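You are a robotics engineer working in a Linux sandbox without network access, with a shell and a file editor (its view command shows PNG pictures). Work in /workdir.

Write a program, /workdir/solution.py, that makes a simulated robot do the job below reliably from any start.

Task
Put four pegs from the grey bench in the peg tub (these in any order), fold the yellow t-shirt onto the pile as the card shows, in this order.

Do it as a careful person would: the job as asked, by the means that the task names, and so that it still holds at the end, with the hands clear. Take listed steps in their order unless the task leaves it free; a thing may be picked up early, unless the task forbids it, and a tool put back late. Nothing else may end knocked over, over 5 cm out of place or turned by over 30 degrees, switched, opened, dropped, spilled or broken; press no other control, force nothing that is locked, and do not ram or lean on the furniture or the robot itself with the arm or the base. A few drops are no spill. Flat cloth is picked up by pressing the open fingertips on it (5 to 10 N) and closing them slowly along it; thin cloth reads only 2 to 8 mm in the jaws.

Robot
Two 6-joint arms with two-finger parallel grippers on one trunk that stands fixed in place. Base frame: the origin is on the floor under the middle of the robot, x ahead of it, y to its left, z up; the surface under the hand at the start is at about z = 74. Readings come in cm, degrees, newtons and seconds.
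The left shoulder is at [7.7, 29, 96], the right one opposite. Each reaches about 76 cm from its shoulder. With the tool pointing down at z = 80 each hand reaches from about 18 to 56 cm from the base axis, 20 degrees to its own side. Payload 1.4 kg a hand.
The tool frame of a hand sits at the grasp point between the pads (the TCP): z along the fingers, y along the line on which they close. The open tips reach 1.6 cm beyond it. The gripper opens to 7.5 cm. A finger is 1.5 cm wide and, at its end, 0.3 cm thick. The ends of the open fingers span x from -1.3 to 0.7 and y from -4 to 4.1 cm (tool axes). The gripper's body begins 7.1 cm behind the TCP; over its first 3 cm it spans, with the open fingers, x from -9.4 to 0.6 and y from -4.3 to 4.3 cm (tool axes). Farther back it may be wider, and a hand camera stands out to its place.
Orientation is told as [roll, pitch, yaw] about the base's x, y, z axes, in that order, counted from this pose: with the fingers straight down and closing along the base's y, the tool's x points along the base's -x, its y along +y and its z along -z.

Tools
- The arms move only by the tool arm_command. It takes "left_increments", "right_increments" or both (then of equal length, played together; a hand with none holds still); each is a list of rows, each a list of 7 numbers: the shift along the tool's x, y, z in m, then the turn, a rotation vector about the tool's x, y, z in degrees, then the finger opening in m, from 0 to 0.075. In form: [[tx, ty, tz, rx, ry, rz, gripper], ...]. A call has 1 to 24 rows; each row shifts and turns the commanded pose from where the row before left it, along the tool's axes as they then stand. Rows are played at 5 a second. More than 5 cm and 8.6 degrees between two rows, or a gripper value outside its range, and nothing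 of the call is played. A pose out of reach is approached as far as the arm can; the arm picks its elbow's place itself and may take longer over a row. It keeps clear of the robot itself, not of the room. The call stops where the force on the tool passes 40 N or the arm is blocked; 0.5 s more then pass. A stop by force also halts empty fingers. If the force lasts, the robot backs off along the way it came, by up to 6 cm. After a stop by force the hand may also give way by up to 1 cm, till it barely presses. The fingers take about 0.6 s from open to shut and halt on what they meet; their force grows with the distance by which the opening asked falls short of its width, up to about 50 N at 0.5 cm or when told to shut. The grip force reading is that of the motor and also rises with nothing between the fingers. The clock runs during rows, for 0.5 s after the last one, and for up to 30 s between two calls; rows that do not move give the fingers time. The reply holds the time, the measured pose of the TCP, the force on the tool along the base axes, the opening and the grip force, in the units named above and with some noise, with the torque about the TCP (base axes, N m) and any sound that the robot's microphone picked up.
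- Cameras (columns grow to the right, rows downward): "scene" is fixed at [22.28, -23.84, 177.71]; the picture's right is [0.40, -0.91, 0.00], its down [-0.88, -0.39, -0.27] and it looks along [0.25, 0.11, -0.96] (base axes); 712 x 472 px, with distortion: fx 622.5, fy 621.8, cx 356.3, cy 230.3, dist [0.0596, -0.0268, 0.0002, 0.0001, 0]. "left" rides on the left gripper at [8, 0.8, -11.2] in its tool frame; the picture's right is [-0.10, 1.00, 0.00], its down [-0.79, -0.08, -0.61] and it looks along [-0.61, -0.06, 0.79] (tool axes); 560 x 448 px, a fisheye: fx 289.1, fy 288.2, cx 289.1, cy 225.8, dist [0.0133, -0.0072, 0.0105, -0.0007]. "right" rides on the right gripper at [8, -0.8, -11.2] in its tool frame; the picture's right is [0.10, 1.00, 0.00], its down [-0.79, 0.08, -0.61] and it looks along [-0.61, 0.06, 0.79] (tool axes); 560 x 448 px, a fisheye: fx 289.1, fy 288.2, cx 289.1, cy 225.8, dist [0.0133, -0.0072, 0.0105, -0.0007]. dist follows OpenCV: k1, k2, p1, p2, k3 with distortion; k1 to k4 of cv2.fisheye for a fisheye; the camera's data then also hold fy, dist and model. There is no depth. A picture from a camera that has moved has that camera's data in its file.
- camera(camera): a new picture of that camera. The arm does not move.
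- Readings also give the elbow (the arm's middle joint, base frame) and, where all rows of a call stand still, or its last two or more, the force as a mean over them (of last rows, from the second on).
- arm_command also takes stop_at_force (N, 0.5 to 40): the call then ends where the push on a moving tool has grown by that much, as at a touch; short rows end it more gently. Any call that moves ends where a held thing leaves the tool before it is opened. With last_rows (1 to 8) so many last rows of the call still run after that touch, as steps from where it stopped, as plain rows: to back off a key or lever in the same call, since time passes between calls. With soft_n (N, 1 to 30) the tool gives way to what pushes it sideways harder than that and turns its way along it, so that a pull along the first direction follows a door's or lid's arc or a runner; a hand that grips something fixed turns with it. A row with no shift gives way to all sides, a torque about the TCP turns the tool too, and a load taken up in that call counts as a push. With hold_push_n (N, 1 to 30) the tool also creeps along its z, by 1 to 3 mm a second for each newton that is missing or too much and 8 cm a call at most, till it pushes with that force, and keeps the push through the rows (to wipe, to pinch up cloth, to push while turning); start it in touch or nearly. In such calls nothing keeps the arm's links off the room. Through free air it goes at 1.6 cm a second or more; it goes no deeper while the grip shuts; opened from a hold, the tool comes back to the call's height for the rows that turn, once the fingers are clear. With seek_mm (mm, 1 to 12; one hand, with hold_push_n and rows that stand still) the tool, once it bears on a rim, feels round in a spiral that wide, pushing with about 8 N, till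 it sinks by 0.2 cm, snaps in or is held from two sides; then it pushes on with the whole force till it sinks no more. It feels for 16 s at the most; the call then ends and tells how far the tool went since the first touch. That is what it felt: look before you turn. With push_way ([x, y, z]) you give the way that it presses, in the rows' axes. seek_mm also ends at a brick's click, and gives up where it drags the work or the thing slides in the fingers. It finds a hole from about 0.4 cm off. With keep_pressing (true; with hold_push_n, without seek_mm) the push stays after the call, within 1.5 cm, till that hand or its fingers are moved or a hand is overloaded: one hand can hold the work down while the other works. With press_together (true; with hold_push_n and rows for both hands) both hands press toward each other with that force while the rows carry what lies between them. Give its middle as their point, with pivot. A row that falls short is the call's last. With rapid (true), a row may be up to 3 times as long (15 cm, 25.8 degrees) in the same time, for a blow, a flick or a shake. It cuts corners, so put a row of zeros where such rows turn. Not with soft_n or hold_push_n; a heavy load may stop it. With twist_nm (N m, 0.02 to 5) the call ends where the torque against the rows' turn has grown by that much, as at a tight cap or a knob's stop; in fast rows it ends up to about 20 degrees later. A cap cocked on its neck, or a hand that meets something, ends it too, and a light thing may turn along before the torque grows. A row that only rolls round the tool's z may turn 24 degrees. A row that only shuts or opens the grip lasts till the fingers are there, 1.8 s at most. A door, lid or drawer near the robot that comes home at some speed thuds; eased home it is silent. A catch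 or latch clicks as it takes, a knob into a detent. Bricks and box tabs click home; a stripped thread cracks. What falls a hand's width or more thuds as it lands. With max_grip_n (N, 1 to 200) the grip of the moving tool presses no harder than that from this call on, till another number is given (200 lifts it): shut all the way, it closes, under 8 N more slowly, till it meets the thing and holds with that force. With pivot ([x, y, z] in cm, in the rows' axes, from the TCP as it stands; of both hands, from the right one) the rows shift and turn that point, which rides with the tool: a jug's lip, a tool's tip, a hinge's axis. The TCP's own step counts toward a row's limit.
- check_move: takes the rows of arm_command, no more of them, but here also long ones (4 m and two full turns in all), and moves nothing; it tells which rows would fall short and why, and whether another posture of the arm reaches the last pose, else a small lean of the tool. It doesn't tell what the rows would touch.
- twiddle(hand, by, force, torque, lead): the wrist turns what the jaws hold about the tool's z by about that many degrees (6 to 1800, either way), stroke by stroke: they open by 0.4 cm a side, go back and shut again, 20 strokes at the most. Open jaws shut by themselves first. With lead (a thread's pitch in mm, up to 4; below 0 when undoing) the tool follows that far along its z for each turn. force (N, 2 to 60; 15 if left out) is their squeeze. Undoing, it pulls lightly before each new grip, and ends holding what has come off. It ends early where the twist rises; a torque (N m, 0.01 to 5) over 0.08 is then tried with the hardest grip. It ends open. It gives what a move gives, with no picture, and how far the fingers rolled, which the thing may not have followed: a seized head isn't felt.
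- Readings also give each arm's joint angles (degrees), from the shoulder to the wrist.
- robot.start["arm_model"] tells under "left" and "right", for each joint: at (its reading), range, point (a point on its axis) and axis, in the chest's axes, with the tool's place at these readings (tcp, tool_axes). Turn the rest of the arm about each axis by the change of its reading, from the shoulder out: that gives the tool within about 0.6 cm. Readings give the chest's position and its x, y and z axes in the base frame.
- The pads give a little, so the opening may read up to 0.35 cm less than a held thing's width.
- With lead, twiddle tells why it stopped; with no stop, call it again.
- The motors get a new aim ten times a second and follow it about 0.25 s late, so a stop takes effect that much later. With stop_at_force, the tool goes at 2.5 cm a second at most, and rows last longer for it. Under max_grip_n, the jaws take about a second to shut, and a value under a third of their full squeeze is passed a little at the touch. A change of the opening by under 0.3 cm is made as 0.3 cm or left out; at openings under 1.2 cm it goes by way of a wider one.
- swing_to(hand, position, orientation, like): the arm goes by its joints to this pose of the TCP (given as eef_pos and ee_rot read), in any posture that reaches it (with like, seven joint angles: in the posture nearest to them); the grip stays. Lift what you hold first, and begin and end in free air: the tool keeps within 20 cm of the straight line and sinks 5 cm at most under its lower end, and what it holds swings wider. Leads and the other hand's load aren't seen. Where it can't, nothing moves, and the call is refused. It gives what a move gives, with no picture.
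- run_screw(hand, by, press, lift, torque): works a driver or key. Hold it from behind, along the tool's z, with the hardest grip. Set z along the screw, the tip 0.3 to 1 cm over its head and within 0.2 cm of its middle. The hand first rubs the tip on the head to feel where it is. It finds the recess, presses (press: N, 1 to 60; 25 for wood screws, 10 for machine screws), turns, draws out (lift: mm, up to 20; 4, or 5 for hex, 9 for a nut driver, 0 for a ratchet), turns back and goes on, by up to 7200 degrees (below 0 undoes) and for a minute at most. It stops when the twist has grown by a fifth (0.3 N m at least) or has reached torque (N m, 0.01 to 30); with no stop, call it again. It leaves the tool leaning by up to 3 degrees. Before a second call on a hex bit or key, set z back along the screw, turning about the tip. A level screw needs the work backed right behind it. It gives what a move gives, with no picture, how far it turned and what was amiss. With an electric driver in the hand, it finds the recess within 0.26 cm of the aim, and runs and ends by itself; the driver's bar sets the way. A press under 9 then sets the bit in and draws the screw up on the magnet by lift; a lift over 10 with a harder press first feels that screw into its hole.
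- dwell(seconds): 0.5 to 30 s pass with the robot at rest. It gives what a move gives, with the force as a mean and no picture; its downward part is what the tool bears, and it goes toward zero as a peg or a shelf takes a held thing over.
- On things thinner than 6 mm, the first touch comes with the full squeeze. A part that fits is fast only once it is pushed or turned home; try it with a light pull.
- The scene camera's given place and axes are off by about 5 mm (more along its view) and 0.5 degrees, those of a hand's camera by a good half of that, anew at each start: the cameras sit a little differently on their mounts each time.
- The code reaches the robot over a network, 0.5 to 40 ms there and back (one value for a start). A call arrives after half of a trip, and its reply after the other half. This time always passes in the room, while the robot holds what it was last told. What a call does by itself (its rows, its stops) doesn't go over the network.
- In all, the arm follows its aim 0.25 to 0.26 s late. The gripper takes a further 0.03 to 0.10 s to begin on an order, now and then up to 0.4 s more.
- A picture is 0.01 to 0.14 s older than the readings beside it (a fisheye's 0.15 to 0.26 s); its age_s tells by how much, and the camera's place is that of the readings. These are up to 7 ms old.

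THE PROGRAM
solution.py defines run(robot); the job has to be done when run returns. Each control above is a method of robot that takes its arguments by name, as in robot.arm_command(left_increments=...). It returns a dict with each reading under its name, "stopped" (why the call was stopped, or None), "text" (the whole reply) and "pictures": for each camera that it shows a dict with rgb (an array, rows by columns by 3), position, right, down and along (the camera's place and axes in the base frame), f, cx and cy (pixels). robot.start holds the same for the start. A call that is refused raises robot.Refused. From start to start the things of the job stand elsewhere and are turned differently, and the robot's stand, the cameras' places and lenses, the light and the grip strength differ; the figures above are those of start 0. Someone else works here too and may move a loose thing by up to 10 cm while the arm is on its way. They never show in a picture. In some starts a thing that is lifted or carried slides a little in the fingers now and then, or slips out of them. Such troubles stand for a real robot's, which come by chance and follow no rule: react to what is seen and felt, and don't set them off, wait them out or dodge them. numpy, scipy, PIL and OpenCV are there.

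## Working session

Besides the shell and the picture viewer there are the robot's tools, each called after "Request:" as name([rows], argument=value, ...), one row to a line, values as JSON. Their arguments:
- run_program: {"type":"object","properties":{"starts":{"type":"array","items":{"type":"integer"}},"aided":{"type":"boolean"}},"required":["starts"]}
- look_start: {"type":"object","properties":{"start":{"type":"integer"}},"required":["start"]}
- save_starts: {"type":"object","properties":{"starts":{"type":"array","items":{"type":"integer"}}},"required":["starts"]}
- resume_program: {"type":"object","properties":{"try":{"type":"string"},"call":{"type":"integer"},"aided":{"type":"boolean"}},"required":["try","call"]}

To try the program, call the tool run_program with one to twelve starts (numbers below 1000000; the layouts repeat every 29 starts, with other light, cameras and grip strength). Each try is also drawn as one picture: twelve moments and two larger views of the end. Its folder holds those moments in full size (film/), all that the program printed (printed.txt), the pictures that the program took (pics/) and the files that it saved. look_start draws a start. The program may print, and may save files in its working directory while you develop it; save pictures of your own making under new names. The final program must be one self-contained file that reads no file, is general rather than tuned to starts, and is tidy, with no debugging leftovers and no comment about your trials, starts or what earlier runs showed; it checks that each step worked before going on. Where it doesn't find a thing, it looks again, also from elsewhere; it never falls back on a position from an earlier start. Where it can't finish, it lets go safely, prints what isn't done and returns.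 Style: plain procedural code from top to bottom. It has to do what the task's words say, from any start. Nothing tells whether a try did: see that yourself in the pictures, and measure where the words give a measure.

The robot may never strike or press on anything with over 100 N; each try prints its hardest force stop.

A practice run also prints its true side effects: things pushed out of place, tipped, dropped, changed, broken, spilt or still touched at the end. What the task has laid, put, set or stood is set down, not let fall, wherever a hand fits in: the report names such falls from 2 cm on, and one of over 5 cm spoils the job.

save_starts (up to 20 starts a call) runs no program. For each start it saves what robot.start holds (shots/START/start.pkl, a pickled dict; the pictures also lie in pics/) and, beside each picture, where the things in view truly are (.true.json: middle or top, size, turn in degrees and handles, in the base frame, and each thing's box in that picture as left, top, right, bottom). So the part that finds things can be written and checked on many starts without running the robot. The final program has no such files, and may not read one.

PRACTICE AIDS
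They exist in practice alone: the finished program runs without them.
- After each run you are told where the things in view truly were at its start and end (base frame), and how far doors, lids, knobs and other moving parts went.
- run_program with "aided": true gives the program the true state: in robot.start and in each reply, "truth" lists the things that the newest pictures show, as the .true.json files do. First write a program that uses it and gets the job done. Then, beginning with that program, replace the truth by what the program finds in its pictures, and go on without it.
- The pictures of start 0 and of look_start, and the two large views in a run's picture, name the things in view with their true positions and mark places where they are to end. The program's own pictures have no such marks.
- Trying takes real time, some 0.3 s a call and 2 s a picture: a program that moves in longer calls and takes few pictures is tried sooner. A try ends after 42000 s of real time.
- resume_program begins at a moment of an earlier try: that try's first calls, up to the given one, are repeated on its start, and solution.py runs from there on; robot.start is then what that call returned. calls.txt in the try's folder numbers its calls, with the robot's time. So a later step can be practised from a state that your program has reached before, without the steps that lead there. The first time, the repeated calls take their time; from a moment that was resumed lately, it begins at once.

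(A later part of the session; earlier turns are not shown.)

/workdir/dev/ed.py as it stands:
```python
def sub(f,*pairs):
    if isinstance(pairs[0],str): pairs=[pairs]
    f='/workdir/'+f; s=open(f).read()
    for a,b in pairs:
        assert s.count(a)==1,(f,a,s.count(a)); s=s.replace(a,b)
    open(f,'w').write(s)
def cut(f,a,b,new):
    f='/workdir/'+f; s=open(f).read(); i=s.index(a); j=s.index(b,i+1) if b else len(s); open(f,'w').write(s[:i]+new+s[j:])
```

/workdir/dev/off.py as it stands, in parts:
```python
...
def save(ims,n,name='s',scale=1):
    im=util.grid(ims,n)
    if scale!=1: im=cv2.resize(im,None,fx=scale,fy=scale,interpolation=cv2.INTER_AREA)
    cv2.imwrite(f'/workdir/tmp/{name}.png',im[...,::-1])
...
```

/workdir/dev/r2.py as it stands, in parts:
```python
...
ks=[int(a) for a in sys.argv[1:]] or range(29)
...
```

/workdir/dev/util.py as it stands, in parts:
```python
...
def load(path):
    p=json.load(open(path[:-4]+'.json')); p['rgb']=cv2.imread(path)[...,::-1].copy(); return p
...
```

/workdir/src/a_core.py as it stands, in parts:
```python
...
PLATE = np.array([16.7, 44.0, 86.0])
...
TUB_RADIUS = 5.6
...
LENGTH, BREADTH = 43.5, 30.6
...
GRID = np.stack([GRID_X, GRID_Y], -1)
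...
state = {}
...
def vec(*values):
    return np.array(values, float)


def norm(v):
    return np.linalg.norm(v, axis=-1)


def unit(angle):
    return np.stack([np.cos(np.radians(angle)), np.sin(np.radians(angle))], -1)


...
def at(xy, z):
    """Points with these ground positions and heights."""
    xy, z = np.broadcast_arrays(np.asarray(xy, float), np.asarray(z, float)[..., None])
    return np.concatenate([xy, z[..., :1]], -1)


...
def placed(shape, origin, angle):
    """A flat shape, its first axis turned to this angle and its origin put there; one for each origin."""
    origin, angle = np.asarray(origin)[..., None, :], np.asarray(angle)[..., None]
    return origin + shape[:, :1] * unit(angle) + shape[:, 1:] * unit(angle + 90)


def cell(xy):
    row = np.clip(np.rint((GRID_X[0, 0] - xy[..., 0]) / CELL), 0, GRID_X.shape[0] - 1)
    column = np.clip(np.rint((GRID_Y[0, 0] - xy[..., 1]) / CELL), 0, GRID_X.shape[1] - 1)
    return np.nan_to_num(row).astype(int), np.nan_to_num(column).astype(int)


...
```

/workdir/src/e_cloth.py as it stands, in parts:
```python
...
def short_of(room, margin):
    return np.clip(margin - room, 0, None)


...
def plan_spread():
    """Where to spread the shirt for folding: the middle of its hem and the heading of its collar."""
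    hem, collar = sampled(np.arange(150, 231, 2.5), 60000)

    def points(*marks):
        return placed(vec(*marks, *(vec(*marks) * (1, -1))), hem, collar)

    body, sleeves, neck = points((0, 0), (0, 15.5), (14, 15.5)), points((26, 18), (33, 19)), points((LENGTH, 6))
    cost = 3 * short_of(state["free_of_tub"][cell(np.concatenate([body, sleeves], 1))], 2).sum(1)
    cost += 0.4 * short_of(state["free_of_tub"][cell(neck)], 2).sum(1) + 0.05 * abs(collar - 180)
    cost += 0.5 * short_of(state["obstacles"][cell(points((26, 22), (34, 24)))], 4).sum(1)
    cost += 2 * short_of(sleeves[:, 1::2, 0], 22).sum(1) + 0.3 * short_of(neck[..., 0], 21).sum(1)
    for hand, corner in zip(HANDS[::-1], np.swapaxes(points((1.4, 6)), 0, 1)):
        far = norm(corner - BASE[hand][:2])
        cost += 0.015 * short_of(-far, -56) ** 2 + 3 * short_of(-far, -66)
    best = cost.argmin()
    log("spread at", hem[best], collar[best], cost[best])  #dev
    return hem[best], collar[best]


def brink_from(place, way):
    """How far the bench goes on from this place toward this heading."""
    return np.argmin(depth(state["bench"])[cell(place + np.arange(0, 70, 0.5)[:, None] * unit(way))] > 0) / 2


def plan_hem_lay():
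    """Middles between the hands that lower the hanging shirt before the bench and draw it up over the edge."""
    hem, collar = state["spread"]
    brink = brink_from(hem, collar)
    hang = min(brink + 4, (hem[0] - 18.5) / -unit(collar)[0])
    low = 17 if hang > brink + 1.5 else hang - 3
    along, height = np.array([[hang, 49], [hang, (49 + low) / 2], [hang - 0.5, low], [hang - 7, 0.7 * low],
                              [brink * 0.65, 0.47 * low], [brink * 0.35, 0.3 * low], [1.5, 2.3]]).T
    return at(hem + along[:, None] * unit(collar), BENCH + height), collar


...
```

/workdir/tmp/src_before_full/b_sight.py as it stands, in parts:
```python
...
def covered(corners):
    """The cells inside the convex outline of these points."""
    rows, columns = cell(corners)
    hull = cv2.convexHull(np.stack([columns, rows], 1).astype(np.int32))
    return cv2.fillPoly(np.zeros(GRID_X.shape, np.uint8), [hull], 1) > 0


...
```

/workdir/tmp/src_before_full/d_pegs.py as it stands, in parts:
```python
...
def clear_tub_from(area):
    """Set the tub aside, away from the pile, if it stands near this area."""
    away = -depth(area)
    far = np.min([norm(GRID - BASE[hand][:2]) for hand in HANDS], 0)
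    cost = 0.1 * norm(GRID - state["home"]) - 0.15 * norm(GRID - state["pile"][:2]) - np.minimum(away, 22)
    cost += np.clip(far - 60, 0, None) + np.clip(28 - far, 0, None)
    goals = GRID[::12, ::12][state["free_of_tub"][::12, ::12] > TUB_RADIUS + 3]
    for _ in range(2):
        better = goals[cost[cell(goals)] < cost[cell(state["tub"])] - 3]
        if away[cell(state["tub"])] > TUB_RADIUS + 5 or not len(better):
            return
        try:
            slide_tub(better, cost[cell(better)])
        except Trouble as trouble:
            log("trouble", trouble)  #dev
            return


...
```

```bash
    spin, tilt = (np.interp(np.arange(len(path)), (5, 9, 13), values)[:, None]
                  for values in (vec(0, 1, 1) * (angle - ahead), (0, 25, 45)))
    flip, lean = choices((90, -90), np.arange(0, 46, 4))
    ways, costs = {}, {}
    for hand, side in zip(HANDS, (1, -1)):
        axes = tool(ahead + flip, lean, ahead - 90 * side)[:, None]
        axes = turned(UP * spin) @ turned(at(unit(ahead - 90), 0) * tilt) @ axes
        tips = path[:, :2] + 6.5 * side * unit(ahead + 90 + spin[:, 0])
        tcp = at(tips - 1.6 * axes[..., :2, 2], path[:, 2] + tip_drop(axes, 0))
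        ways[hand] = np.concatenate([solve(hand, tcp[:, :2], axes[:, :2]), tilted(hand, tcp[:, 2:], axes[:, 2:])], 1)
        costs[hand] = np.where(headroom(hand, ways[hand]).min(1) > -0.5, lean ** 2, np.inf)
    apart = gap({"left": ways["left"][:, None], "right": ways["right"]}).min(-1)
    cost = np.where(apart > 2.8, costs["left"][:, None] + costs["right"], np.inf)
    if np.isfinite(cost).any():
        best = {hand: ways[hand][k] for hand, k in zip(HANDS, np.unravel_index(cost.argmin(), cost.shape))}
        return [{hand: best[hand][part] for hand in HANDS} for part in (slice(2), slice(2, 10), slice(10, None))]


def easy_angle(place):
    """The heading, near to the one it had, in which the pile is easiest to push home from this place."""
    home = state["pile_home"]
    return home[2] + np.clip(wrap(heading(home[:2] - place) - home[2], 90), -12, 12)


def plan_dock(fold, collar):
    """The nearest place and heading for the pile at which both hands can lay the shirt on it, with some to spare."""
    pile = state["pile"]
    middle, angle = sampled(np.arange(-40, 41, 5.0), 40000)
    rim = np.stack(choices((-0.5, 0, 0.5), (-0.5, 0, 0.5)), 1) * pile[3:]
    shares = np.linspace(0.2, 1, 5)[:, None]
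    way = cell(placed(rim, pile[:2] + (middle - pile[:2]) * shares[..., None], pile[2] + (angle - pile[2]) * shares))
    things = state["shirt"] | (state["card"] > 0) | (norm(GRID - state["tub"]) < TUB_RADIUS)
    hang = placed(vec((pile[3] / 2 + 2, 6.5), (pile[3] / 2 + 6, 10), (pile[3] / 2 + 6, -10)), middle, angle)
    cost = norm(middle - pile[:2]) + 0.2 * abs(angle - easy_angle(middle))
    cost += 3 * (short_of(-depth(things)[way], 4).max((0, 2)) + short_of(depth(state["bench"])[way][-1], 3).max(1))
    cost += 0.5 * state["card"][cell(hang)].max(1) + 5 * short_of(-norm(hang[:, 0] - BASE["left"][:2]), -72)
    for k in np.argsort(cost)[:600:8]:
        beyond = middle[k] + 2 * unit(bearing("left", middle[k]))
        if all(plan_turn(fold, collar, BENCH, np.r_[place, angle[k], pile[3:]]) for place in (beyond, middle[k])):
            log("dock", middle[k], angle[k], cost[k])  #dev
            return middle[k], angle[k]
    raise Trouble("there is no place where both hands reach the pile")


def plan_slide_of_pile(hand, spots, yaws, leans, height):
    """Cost and postures that take the open, level fingertips through these spots with the best of these yaws."""
    axes = tool(yaws[..., None], leans[:, None])
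    ways = solve(hand, at(spots[:, None] - 1.6 * axes[..., :2, 2], height + tip_drop(axes, WIDE)), axes)
    cost = abs(leans[:, None]) + short_of(ways[..., 2], 35) + 0.05 * abs(ways[..., 5])
    cost[headroom(hand, ways) < -0.5] = np.inf
    best = cost.min(2).mean(1).argmin()
    return cost[best].min(1).mean(), ways[best, np.arange(len(spots)), cost[best].argmin(1)]


def easiest_slide(*task):
    options = {hand: plan_slide_of_pile(hand, *task) for hand in HANDS}
    hand = min(HANDS, key=lambda hand: options[hand][0])
    return options[hand][0], hand, options[hand][1]


def fetch_pile(fold, collar):
    """Press on the pile and draw it over the bench, till both hands can lay the shirt on it."""
    goal = None
    for _ in range(10):
        middle, angle = state["pile"][:2], state["pile"][2]
        spare = np.r_[0.7 * unit(bearing("left", middle)), 0, 0, 0]
        if all(plan_turn(fold, collar, BENCH, state["pile"] + more) for more in (spare, 0)):
            return
        if goal is None or norm(goal[0] - middle) < 1.5:
            goal = plan_dock(fold, collar)
        shift = (goal[0] - middle) * min(1.1, 14 / norm(goal[0] - middle))
        shares = np.linspace(0, 1, 5)
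        yaw, sign = choices(np.arange(-180, 180, 10), (1, -1))
        yaws = yaw[:, None] + np.clip(1.2 * wrap(goal[1] - angle), -20, 20) * shares
        for nearer in (0, 2, 4):
            spots = middle - nearer * unit(bearing(nearest_hand(middle), middle)) + shift * shares[:, None]
            cost, hand, way = easiest_slide(spots, yaws, sign[:, None] * np.arange(0, 54, 3.0), state["pile_top"] - DRAG_PRESS)
            if np.isfinite(cost):
                break
        else:
            raise Trouble("the pile is out of reach")
        park(OTHER[hand])
        travel({hand: shifted(hand, way[0], 5 * UP)}, opening=WIDE)
        press({hand: way[0]}, DRAG_PRESS)
        move({hand: shifted(hand, way[1:], aim_point(hand) - pose_of(hand, way[0])[0])}, step=2, rest=1)
        log("dragged", hand, middle, shift, lag(hand))  #dev
        rise([hand], 6)
        state["pile"] = seek(nearest_hand(middle + shift), find_pile, middle + shift, "the pile")
        tell("slid")  #dev
        map_things()
    raise Trouble("the pile could not be drawn within reach")


def see_stack():
    """Middle, heading, length and breadth of the shirt that lies on the pile."""
    state["shirt"] = norm(GRID - state["pile"][:2]) < 5
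    see_shirt(state["pile_top"] + 1.5)
    middle, angle, *sides = box_of(opened(state["shirt"], 2))
    off = wrap(angle - state["pile"][2], 90)
    tell("stack")  #dev
    return np.r_[middle, state["pile"][2] + off, sides[::-1] if abs(wrap(angle - state["pile"][2], 180)) > 45 else sides]


def put_on_pile(fold, collar):
    """Hang the shirt from the corners of its fold and lay it on the pile, which turns it over; again if it lies off."""
    surface, target = BENCH, state["pile"].copy()
    for _ in range(3):
        planned = plan_turn(fold, collar, surface, target)
        if not planned:
            break
        plans, over, down = planned
        approach(plans, 4, surface + 1.2)
        pinch(plans, 4)
        move(over, step=3, rest=3)
        move(down, step=2.2, rest=1)
        log("laid", *[lag(h) for h in HANDS], *[width(h) for h in HANDS])  #dev
        grip(HANDS, 2.2, rest=1)
        move({hand: [shifted(hand, aim_joints(hand), at(-4 * unit(target[2]), 2.5))] for hand in HANDS}, step=2)
        rise(HANDS, 6)
        off = see_stack() - state["pile"]
        log("off", off)  #dev
        if norm(off[:2]) < 1.2 and abs(off[2]) < 5:
            return off
        target[:3] -= 0.8 * np.clip(off[:3], (-3, -3, -8), (3, 3, 8))
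        surface, collar = state["pile_top"], state["pile"][2] + off[2]
        fold, collar, _ = find_fold(state["pile"][:2] + off[:2] - 11 * unit(collar), collar)
    if surface == BENCH:
        raise Trouble("the folded shirt cannot be brought to the pile")
    return off


def push_pile_home(off):
    """Push the pile by the edge of its lowest shirt back to where it stood; the shirt on it lies this much off."""
    home = state["pile_home"]
    for _ in range(12):
        middle, angle = state["pile"][:2], state["pile"][2]
        shift = home[:2] - middle
        if norm(shift) < 2.5 and abs(wrap(angle - home[2])) < 20:
            return
        shares = np.linspace(0, 1, 5)
        options = []
        for normal, half in zip(angle + np.arange(0, 360, 90), state["pile"][[3, 4, 3, 4]] / 2):
            slant = np.clip(wrap(heading(shift) - normal), -28, 28)
            far = min(shift @ unit(normal + slant), 14)
            spins = np.clip(wrap(easy_angle(middle) - angle), -1.3 * far, 1.3 * far) * shares
            spots = middle + far * shares[:, None] * unit(normal + slant)
            spots -= half / np.cos(np.radians(slant)) * unit(normal + slant + spins)
            spots, yaws = np.vstack([spots[0] - 4 * unit(normal), spots]), normal + np.r_[0, spins]
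            if far > 1.5:
                cost, hand, way = easiest_slide(spots, np.stack([yaws + 180, yaws]), vec((-28, -24), (46, 48)), BENCH + 0.5)
                options.append((cost / 10 + norm(shift - far * unit(normal + slant)), hand, way, normal + spins[-1],
                                np.r_[far * unit(normal + slant), spins[-1], 0, 0]))
        cost, hand, way, normal, step = min(options, key=lambda option: option[0], default=[np.inf] * 5)
        if np.isinf(cost):
            break
        park(OTHER[hand])
        travel({hand: shifted(hand, way[0], 8 * UP)}, opening=WIDE)
        move({hand: way[:1]}, step=2.5, rest=1)
        move({hand: shifted(hand, way[1:], -UP * min(lag(hand)[2], 0))}, step=2, rest=1)
        log("pushed", hand, way[0], normal, step, lag(hand))  #dev
        move({hand: [shifted(hand, aim_joints(hand), at(-3.5 * unit(normal), 1))]}, step=2)
        rise([hand], 8)
        state["pile"] = state["pile"] + step
        state["pile"][:3] = (see_stack() - off)[:3]
        log("pile now", state["pile"])  #dev
        map_things()
    if norm(state["pile"][:2] - home[:2]) > 4:
        raise Trouble("the pile is not back in its place")


# ---------------------------------------------------------------- the job

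def run(robot):
    robot = Counted(robot)  #dev
    wake(robot)
    steps = ["put the pegs in the tub", "fold the shirt", "lay the shirt on the pile", "put the pile and the tub back"]
    try:
        views = get_to_know()
        state.update(home=state["tub"], pile_home=state["pile"].copy())
        checkpoint("known")  #dev
        stow_pegs(views)
        steps.pop(0)
        state["spread"] = hem, collar = plan_spread()
        clear_tub_from(covered(placed(vec((-2, 20), (-2, -20), (20, 28), (20, -28), (44, 28), (44, -28)), hem, collar)))
        state["heap"] = 0
        map_things()
        checkpoint("pegs")  #dev
        fold, collar = fold_shirt()
        steps.pop(0)
        fetch_pile(fold, collar)
        checkpoint("docked")  #dev
        off = put_on_pile(fold, collar)
        checkpoint("pile")  #dev
        steps.pop(0)
        push_pile_home(off)
        put_tub_back()
        steps.pop(0)
        for hand in HANDS:
            park(hand)
    except (Trouble, robot.Refused) as trouble:
        log(traceback.format_exc())  #dev
        let_go()
        print(f"Stopped, as {trouble}. Not done: {'; '.join(steps)}.")
    except Exception:  #dev
        log(traceback.format_exc())  #dev
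    pickle.dump(state.get("views"), open("views.pkl", "wb"))  #dev
E
python3 - <<'E'
import sys; sys.path.insert(0,'/workdir/dev')
from ed import *
sub('src/a_core.py','DRAG_PRESS = 1.0\n','DRAG_PRESS = 1.0\nWIDE = 7.4\nFOLD_TRIES = 1\n')
sub('src/a_core.py','SLACK = 0.7\n','')
open('/workdir/dev/hooks.py','a').write('''

def tell(tag):
    log(tag, *[(n[7:11], np.round(t['centre'], 1).tolist(), t.get('yaw'), t.get('top_z'), t.get('corners')) for n in ('folded green t-shirt', 'folded blue t-shirt', 'yellow t-shirt') for t in true(n)])
''')
E
cat > dev/r2.py <<'E'
from maps import *
import off
QUIET[0]=1; ims=[]
ks=[int(a) for a in sys.argv[1:]] or range(29)
for k in ks:
    layout(k); state['pile_home']=state['pile'].copy(); im=picture(k); out=[k]; t=time.time()
    state['spread']=hem,collar=plan_spread(); out+=[hem.round().tolist(),collar,'brink',brink_from(hem,collar)]
    poly(im,placed(np.array([(0,15.5),(27,15.5),(26,19),(34,23),(43.5,5),(43.5,-5),(34,-23),(26,-19),(27,-15.5),(0,-15.5)]),hem,collar),(255,255,0))
    def slide(goals,costs):
        room = np.minimum(state["free_of_tub"], -depth(state["shirt"]))[cell(np.linspace(state["tub"], goals, 12, axis=1))]
        clear = room.min(1) > min(room[0, 0], TUB_RADIUS + 1) - 1
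        options = [(costs[k] + 0.1 * far, hand, goals[k]) for k in np.flatnonzero(clear) for hand in HANDS for far in [max(norm(place - BASE[hand][:2]) for place in (goals[k], state["tub"]))] if far < 71]
        for _, hand, goal in sorted(options, key=lambda option: option[0])[:40]:
            if plan_slide(hand, goal) is not None: state['tub']=goal; map_things(); return
        raise Trouble('no way')
    off.slide_tub=slide
    clear_tub_from(covered(placed(vec((-2, 20), (-2, -20), (20, 28), (20, -28), (44, 28), (44, -28)), hem, collar)))
    cv2.circle(im,tuple(px(state['tub']).tolist()),22,(255,0,0),4); state['heap']=0; map_things()
    try:
        m,tr=plan_lay(46); P=hold_points(m,tr,46); poly(im,np.array([P['left'][-1,:2],P['right'][-1,:2],m[-1,:2]+33*unit(tr)]),(255,0,255))
        for h,trl in (('left',90),('right',-90)):
            p=plan_strip(h,trl+np.arange(-30,31,5.)); poly(im,p[[0,-1],:2],(0,0,255),False)
        m,tr=plan_hem_lay(); P=hold_points(m,tr,26); out+=['hemlay',gap({h:postures(h,P[h],0*P[h][:,0]+wrap(tr,180),-.7) for h in HANDS}).min().round(),m[2].round().tolist()]
        draw=np.clip(max(24.5-(hem+38.4*unit(collar))[0], LENGTH-4-brink_from(hem,collar)),0,9); out+=['draw',draw.round(1)]
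        fold=hem+(20-draw)*unit(collar); state['shirt']=covered(placed(rect(22,19)+(11,0),fold,collar))
        if plan_turn(fold,collar,BENCH,state['pile']): out+=['no dock']
        else:
            d,a=plan_dock(fold,collar); out+=[d.round().tolist(),a]; poly(im,placed(rect(21,17.3),d,a),(0,255,0))
    except Trouble as e: out+=[e]
    print(*out,round(time.time()-t),flush=True); ims.append(im[30:450,60:])
save(ims,5,scale=.52)
E
cd dev && time python3 r2.py
```

```text
0 [67.0, 3.0] 157.5 brink 43.5 hemlay 9.0 [24.0, 21.0, 91.0] draw 0.0 [54.0, -22.0] 15.0 3
1 [68.0, 2.0] 170.0 brink 43.5 hemlay 9.0 [22.0, 10.0, 91.0] draw 0.0 [46.0, -24.0] -10.0 5
2 [66.0, 0.0] 180.0 brink 46.0 hemlay 8.0 [19.0, 0.0, 118.0] draw 0.0 [43.0, -29.0] 5.0 11
3 [60.0, -6.0] 192.5 brink 40.0 hemlay 10.0 [19.0, -15.0, 91.0] draw 1.7 [46.0, -32.0] 15.0 7
4 [58.0, -12.0] 230.0 brink 0.0 hemlay 6.0 [56.0, -15.0, 91.0] draw 9.0 there is no place where both hands reach the pile 24
5 [68.0, -3.0] 185.0 brink 37.5 hemlay 10.0 [27.0, -6.0, 91.0] draw 2.0 [47.0, -30.0] 15.0 3
6 [65.0, 1.0] 152.5 brink 46.0 hemlay 6.0 [21.0, 24.0, 91.0] draw 0.0 [46.0, -21.0] -5.0 2
7 [60.0, 10.0] 150.0 brink 51.0 hemlay 2.0 [19.0, 33.0, 119.0] draw 0.0 there is no place where both hands reach the pile 25
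8 [66.0, 3.0] 180.0 brink 46.0 hemlay 9.0 [19.0, 3.0, 91.0] draw 0.0 [44.0, -28.0] 0.0 7
9 [67.0, 4.0] 177.5 brink 45.0 hemlay -99.0 [19.0, 6.0, 91.0] draw 0.0 there is no place where both hands reach the pile 24
10 [60.0, 11.0] 167.5 brink 42.0 hemlay -99.0 [19.0, 20.0, 113.0] draw 2.5 there is no place where both hands reach the pile 25
11 [65.0, -4.0] 187.5 brink 45.5 hemlay 9.0 [19.0, -10.0, 91.0] draw 0.0 [47.0, -33.0] 25.0 4
12 [67.0, 4.0] 150.0 brink 47.5 hemlay 2.0 [23.0, 29.0, 91.0] draw 0.0 [58.0, -16.0] 15.0 4
13 [66.0, -0.0] 180.0 brink 45.5 hemlay 10.0 [19.0, -0.0, 91.0] draw 0.0 [49.0, -28.0] 15.0 10
14 [65.0, 1.0] 175.0 brink 45.5 hemlay 9.0 [19.0, 5.0, 118.0] draw 0.0 [44.0, -28.0] 0.0 12
15 [67.0, 6.0] 150.0 brink 47.0 hemlay 2.0 [23.0, 31.0, 91.0] draw 0.0 there is no place where both hands reach the pile 24
16 [64.0, -6.0] 230.0 brink 0.0 hemlay 6.0 [62.0, -9.0, 91.0] draw 9.0 there is no place where both hands reach the pile 25
17 [66.0, -3.0] 210.0 brink 46.5 hemlay 3.0 [23.0, -28.0, 91.0] draw 0.0 [48.0, -31.0] 20.0 15
18 [68.0, -0.0] 175.0 brink 37.0 hemlay 9.0 [28.0, 3.0, 91.0] draw 2.5 [46.0, -29.0] 10.0 3
19 [64.0, -8.0] 180.0 brink 36.5 hemlay 11.0 [24.0, -8.0, 91.0] draw 3.0 [47.0, -30.0] 15.0 8
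20 [68.0, 0.0] 172.5 brink 38.0 hemlay 9.0 [27.0, 6.0, 91.0] draw 1.5 [49.0, -24.0] 5.0 10
21 [67.0, 2.0] 180.0 brink 46.0 hemlay 10.0 [19.0, 2.0, 91.0] draw 0.0 there is no place where both hands reach the pile 23
22 [67.0, 1.0] 180.0 brink 45.5 hemlay 10.0 [19.0, 1.0, 91.0] draw 0.0 [44.0, -28.0] 10.0 14
23 [66.0, 0.0] 170.0 brink 45.5 hemlay 10.0 [19.0, 8.0, 91.0] draw 0.0 [44.0, -27.0] 5.0 24
24 [66.0, 2.0] 150.0 brink 47.5 hemlay 3.0 [22.0, 28.0, 91.0] draw 0.0 [56.0, -18.0] 10.0 5
25 [66.0, 7.0] 152.5 brink 46.0 hemlay 1.0 [23.0, 30.0, 91.0] draw 0.0 there is no place where both hands reach the pile 22
26 [68.0, 1.0] 172.5 brink 38.5 hemlay 9.0 [27.0, 7.0, 91.0] draw 1.0 [45.0, -28.0] 0.0 7
27 [65.0, -10.0] 230.0 brink 0.0 hemlay 7.0 [63.0, -13.0, 91.0] draw 9.0 there is no place where both hands reach the pile 24
28 [68.0, 1.0] 175.0 brink 37.5 hemlay 10.0 [27.0, 4.0, 91.0] draw 2.0 no dock 1
real	6m25.285s
user	5m13.351s
sys	0m31.606s
```

View /workdir/tmp/s.png

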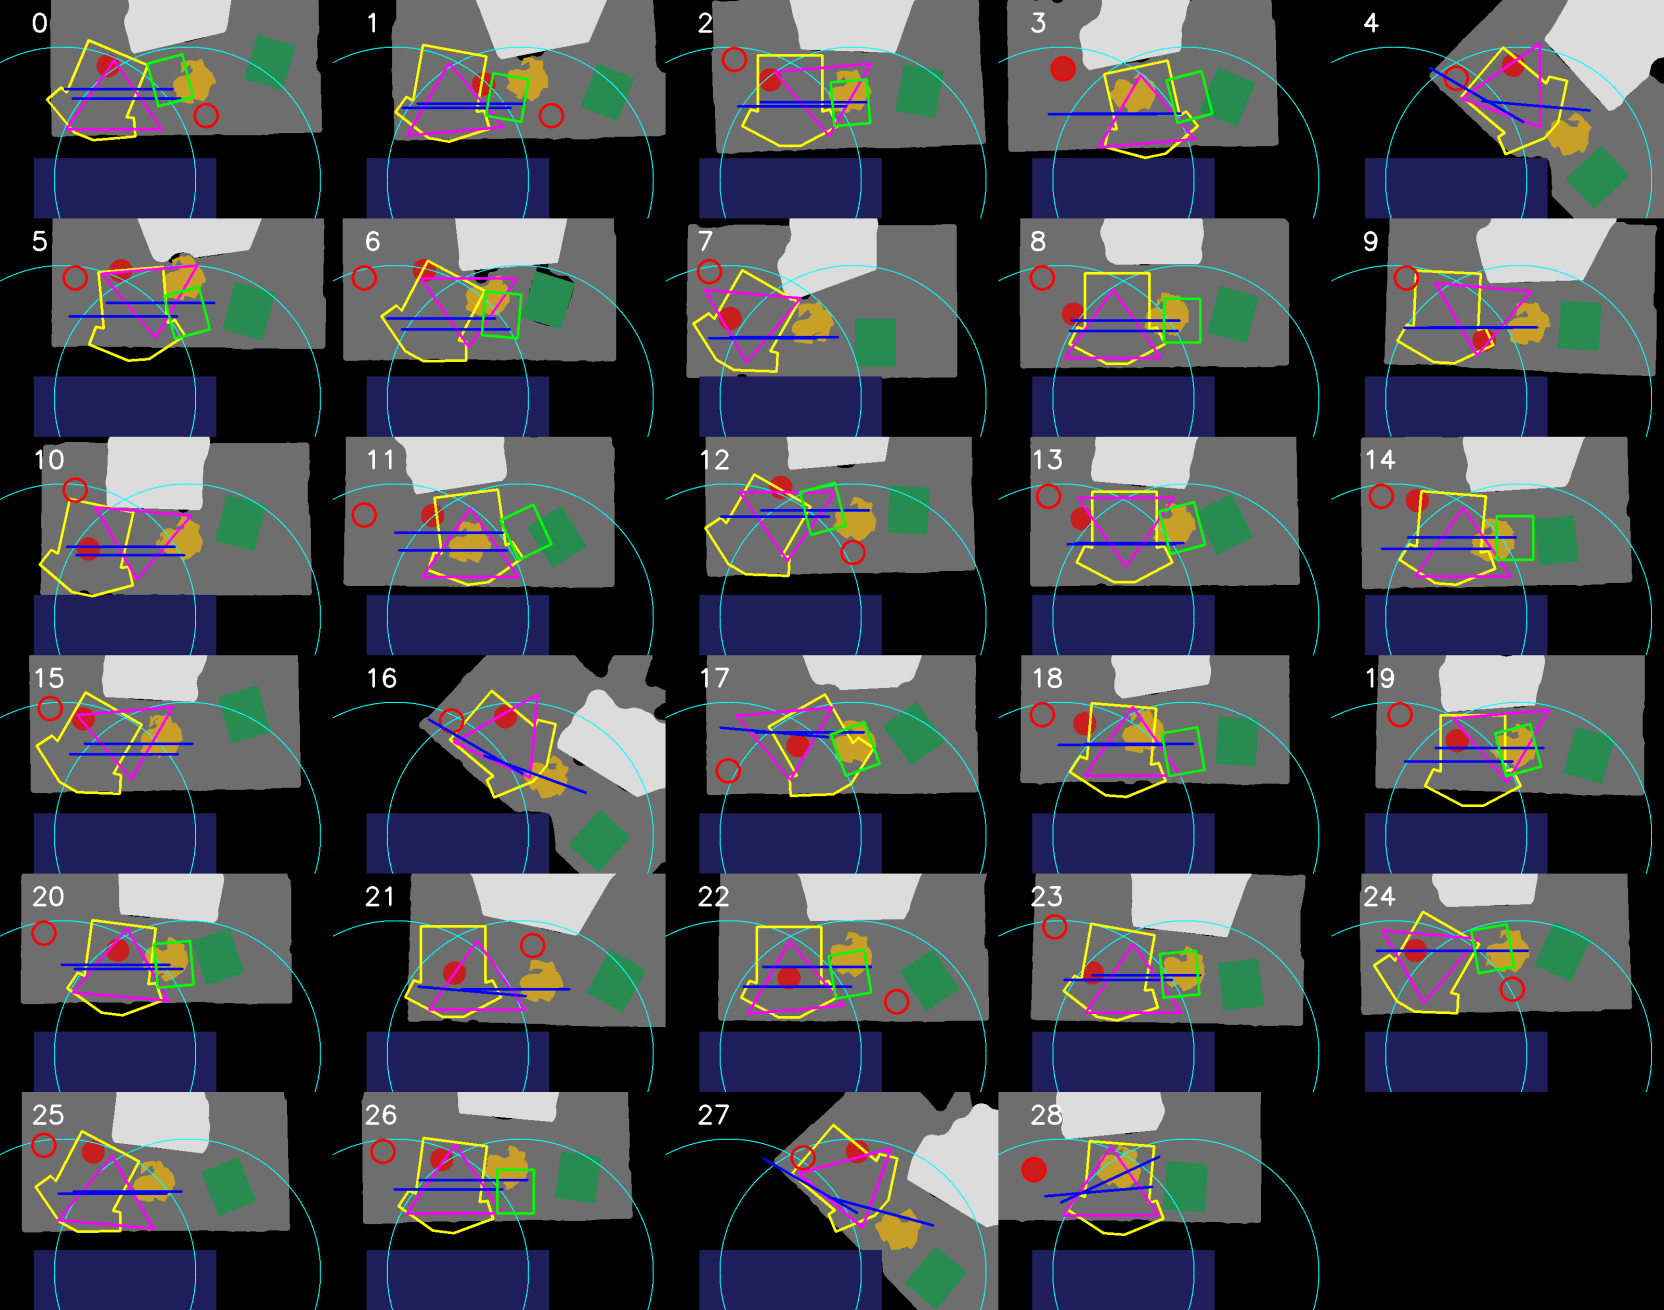

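```bash
cd /workdir && python3 - <<'E'
import sys; sys.path.insert(0,'/workdir/dev')
from ed import *
sub('src/e_cloth.py',('''.sum(1) + 0.05 * abs(collar - 180)
''','''.sum(1) + 0.25 * abs(collar - 180)
    cost += short_of(state["free_of_tub"][cell(placed(vec((-3, -25), (10, -26)), hem, collar))].max(1), TUB_RADIUS + 2)
'''))
cut('src/e_cloth.py','''    hang = min(brink + 4''','''    return at(hem + along''','''    if (hem + brink * unit(collar))[0] > PLATE[0] + 7:
        along, height = vec((brink + 4, 49), (brink + 4, 33), (brink + 3, 17), (brink - 3, 12), (brink * 0.65, 8),
                            (brink * 0.35, 5), (1.5, 2.3)).T
    else:
        run = min((hem[0] - PLATE[0] - 2) / -unit(collar)[0], LENGTH + 5)
        along, height = np.vstack([(run, 49), np.linspace((run, min(run + 1, 44)), (1.5, 2.3), 7)]).T
''')
sub('src/e_cloth.py','''    """Middles between the hands that lower the hanging shirt before the bench and draw it up over the edge."""''',
'''    """Middles between the hands that lay the hanging shirt in its place, over the bench's edge if there is room."""''')
sub('src/g_pile.py','''        clear_tub_from(covered(placed(vec((-2, 20), (-2, -20), (20, 28), (20, -28), (44, 28), (44, -28)), hem, collar)))
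''','''        clear_tub_from(work_area(hem, collar))
''')
sub('src/e_cloth.py','def brink_from(','''def work_area(hem, collar):
    """The cells that a shirt spread here covers, and those between it and the pile."""
    shirt = placed(vec((0, -16), (0, 16), (26, -18), (34, -25), (LENGTH, -20), (LENGTH, 30)), hem, collar)
    return covered(np.vstack([shirt, placed(vec((14, 0), (-14, 0)), state["pile"][:2], state["pile"][2])]))


def brink_from(''')
sub('src/d_pegs.py',('''0.1 * norm(GRID - state["home"]) - 0.15 * norm(GRID - state["pile"][:2]) - np.minimum(away, 22)''','''0.1 * norm(GRID - state["home"]) - 0.15 * norm(GRID - state["pile"][:2]) - np.minimum(away, 20)'''),
('GRID[::12, ::12][state["free_of_tub"][::12, ::12] > TUB_RADIUS + 3]','GRID[::8, ::8][state["free_of_tub"][::8, ::8] > TUB_RADIUS + 2]'),('TUB_RADIUS + 5 or','TUB_RADIUS + 7 or'))
sub('dev/r2.py',('covered(placed(vec((-2, 20), (-2, -20), (20, 28), (20, -28), (44, 28), (44, -28)), hem, collar))','work_area(hem,collar)'),("save(ims,5,scale=.52)","pickle.dump(dict(zip(ks,ims)),open(f'/workdir/tmp/r2_{ks[0]}.pkl','wb'))"))
E
cd dev; export OMP_NUM_THREADS=1; python3 r2.py 0 1 2 3 5 6 7 8 9 10 11 12 13 > ../tmp/a.txt & python3 r2.py 14 15 17 18 19 20 21 22 23 24 25 26 28 > ../tmp/b.txt; wait; cat ../tmp/a.txt ../tmp/b.txt; python3 -c "
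from off import *
save([i for f in (0,14) for i in pickle.load(open(f'/workdir/tmp/r2_{f}.pkl','rb')).values()],5,scale=.52)"
```

```text
0 [68.0, -0.0] 180.0 brink 40.5 hemlay 10.0 [24.0, -0.0, 91.0] draw 0.0 [43.0, -28.0] 0.0 3
1 [67.0, -1.0] 180.0 brink 42.0 hemlay -99.0 [22.0, -1.0, 91.0] draw 0.0 [42.0, -28.0] -5.0 7
2 [66.0, 0.0] 180.0 brink 46.0 hemlay 8.0 [26.0, 0.0, 111.0] draw 0.0 [43.0, -29.0] 5.0 11
3 [60.0, -6.0] 187.5 brink 39.5 hemlay 10.0 [25.0, -11.0, 110.0] draw 2.3 [52.0, -29.0] 30.0 12
5 [68.0, 1.0] 180.0 brink 37.0 hemlay 10.0 [28.0, 1.0, 91.0] draw 2.5 [47.0, -30.0] 15.0 3
6 [65.0, -3.0] 180.0 brink 40.5 hemlay 9.0 [22.0, -3.0, 91.0] draw 0.0 [51.0, -23.0] 10.0 2
7 [60.0, 10.0] 150.0 brink 51.0 hemlay 4.0 [25.0, 30.0, 111.0] draw 0.0 there is no place where both hands reach the pile 29
8 [66.0, 3.0] 180.0 brink 46.0 hemlay 10.0 [26.0, 3.0, 111.0] draw 0.0 [44.0, -28.0] 0.0 7
9 [67.0, 4.0] 177.5 brink 45.0 hemlay -99.0 [26.0, 6.0, 111.0] draw 0.0 there is no place where both hands reach the pile 23
10 [60.0, 11.0] 167.5 brink 42.0 hemlay -99.0 [25.0, 19.0, 110.0] draw 2.5 there is no place where both hands reach the pile 26
11 [64.0, -6.0] 180.0 brink 44.0 hemlay 11.0 [26.0, -6.0, 111.0] draw 0.0 [47.0, -33.0] 25.0 4
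12 [68.0, 1.0] 180.0 brink 42.0 hemlay 10.0 [23.0, 1.0, 91.0] draw 0.0 [46.0, -31.0] 15.0 5
13 [66.0, -0.0] 180.0 brink 45.5 hemlay 11.0 [26.0, -0.0, 111.0] draw 0.0 [49.0, -28.0] 15.0 10
14 [65.0, 1.0] 177.5 brink 45.0 hemlay 9.0 [26.0, 2.0, 111.0] draw 0.0 [44.0, -28.0] 0.0 14
15 [68.0, 0.0] 180.0 brink 41.0 hemlay 10.0 [24.0, 0.0, 91.0] draw 0.0 [50.0, -28.0] 20.0 7
17 [68.0, 1.0] 180.0 brink 42.5 hemlay 9.0 [22.0, 1.0, 91.0] draw 0.0 [50.0, -31.0] 30.0 5
18 [68.0, 1.0] 180.0 brink 36.0 hemlay 9.0 [29.0, 1.0, 91.0] draw 3.5 [46.0, -29.0] 10.0 2
19 [64.0, -8.0] 180.0 brink 36.5 hemlay 11.0 [24.0, -8.0, 91.0] draw 3.0 [47.0, -30.0] 15.0 8
20 [67.0, 2.0] 180.0 brink 36.5 hemlay 9.0 [28.0, 3.0, 91.0] draw 3.0 [48.0, -27.0] 15.0 6
21 [64.0, -9.0] 180.0 brink 42.5 hemlay -99.0 [26.0, -9.0, 111.0] draw 0.0 [48.0, -32.0] 25.0 21
22 [67.0, 1.0] 180.0 brink 45.5 hemlay 11.0 [26.0, 1.0, 111.0] draw 0.0 there is no place where both hands reach the pile 25
23 [64.0, 5.0] 177.5 brink 43.5 hemlay 11.0 [26.0, 6.0, 111.0] draw 0.0 [44.0, -27.0] 5.0 27
24 [68.0, -0.0] 180.0 brink 43.0 hemlay 10.0 [22.0, -0.0, 91.0] draw 0.0 [48.0, -29.0] 20.0 3
25 [64.0, 5.0] 180.0 brink 39.0 hemlay 9.0 [22.0, 5.0, 91.0] draw 0.5 [44.0, -28.0] 0.0 9
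26 [68.0, -0.0] 180.0 brink 37.5 hemlay 9.0 [27.0, -0.0, 91.0] draw 2.0 [45.0, -28.0] 5.0 3
28 [66.0, 3.0] 177.5 brink 35.5 hemlay 10.0 [28.0, 4.0, 91.0] draw 4.0 no dock 1
```

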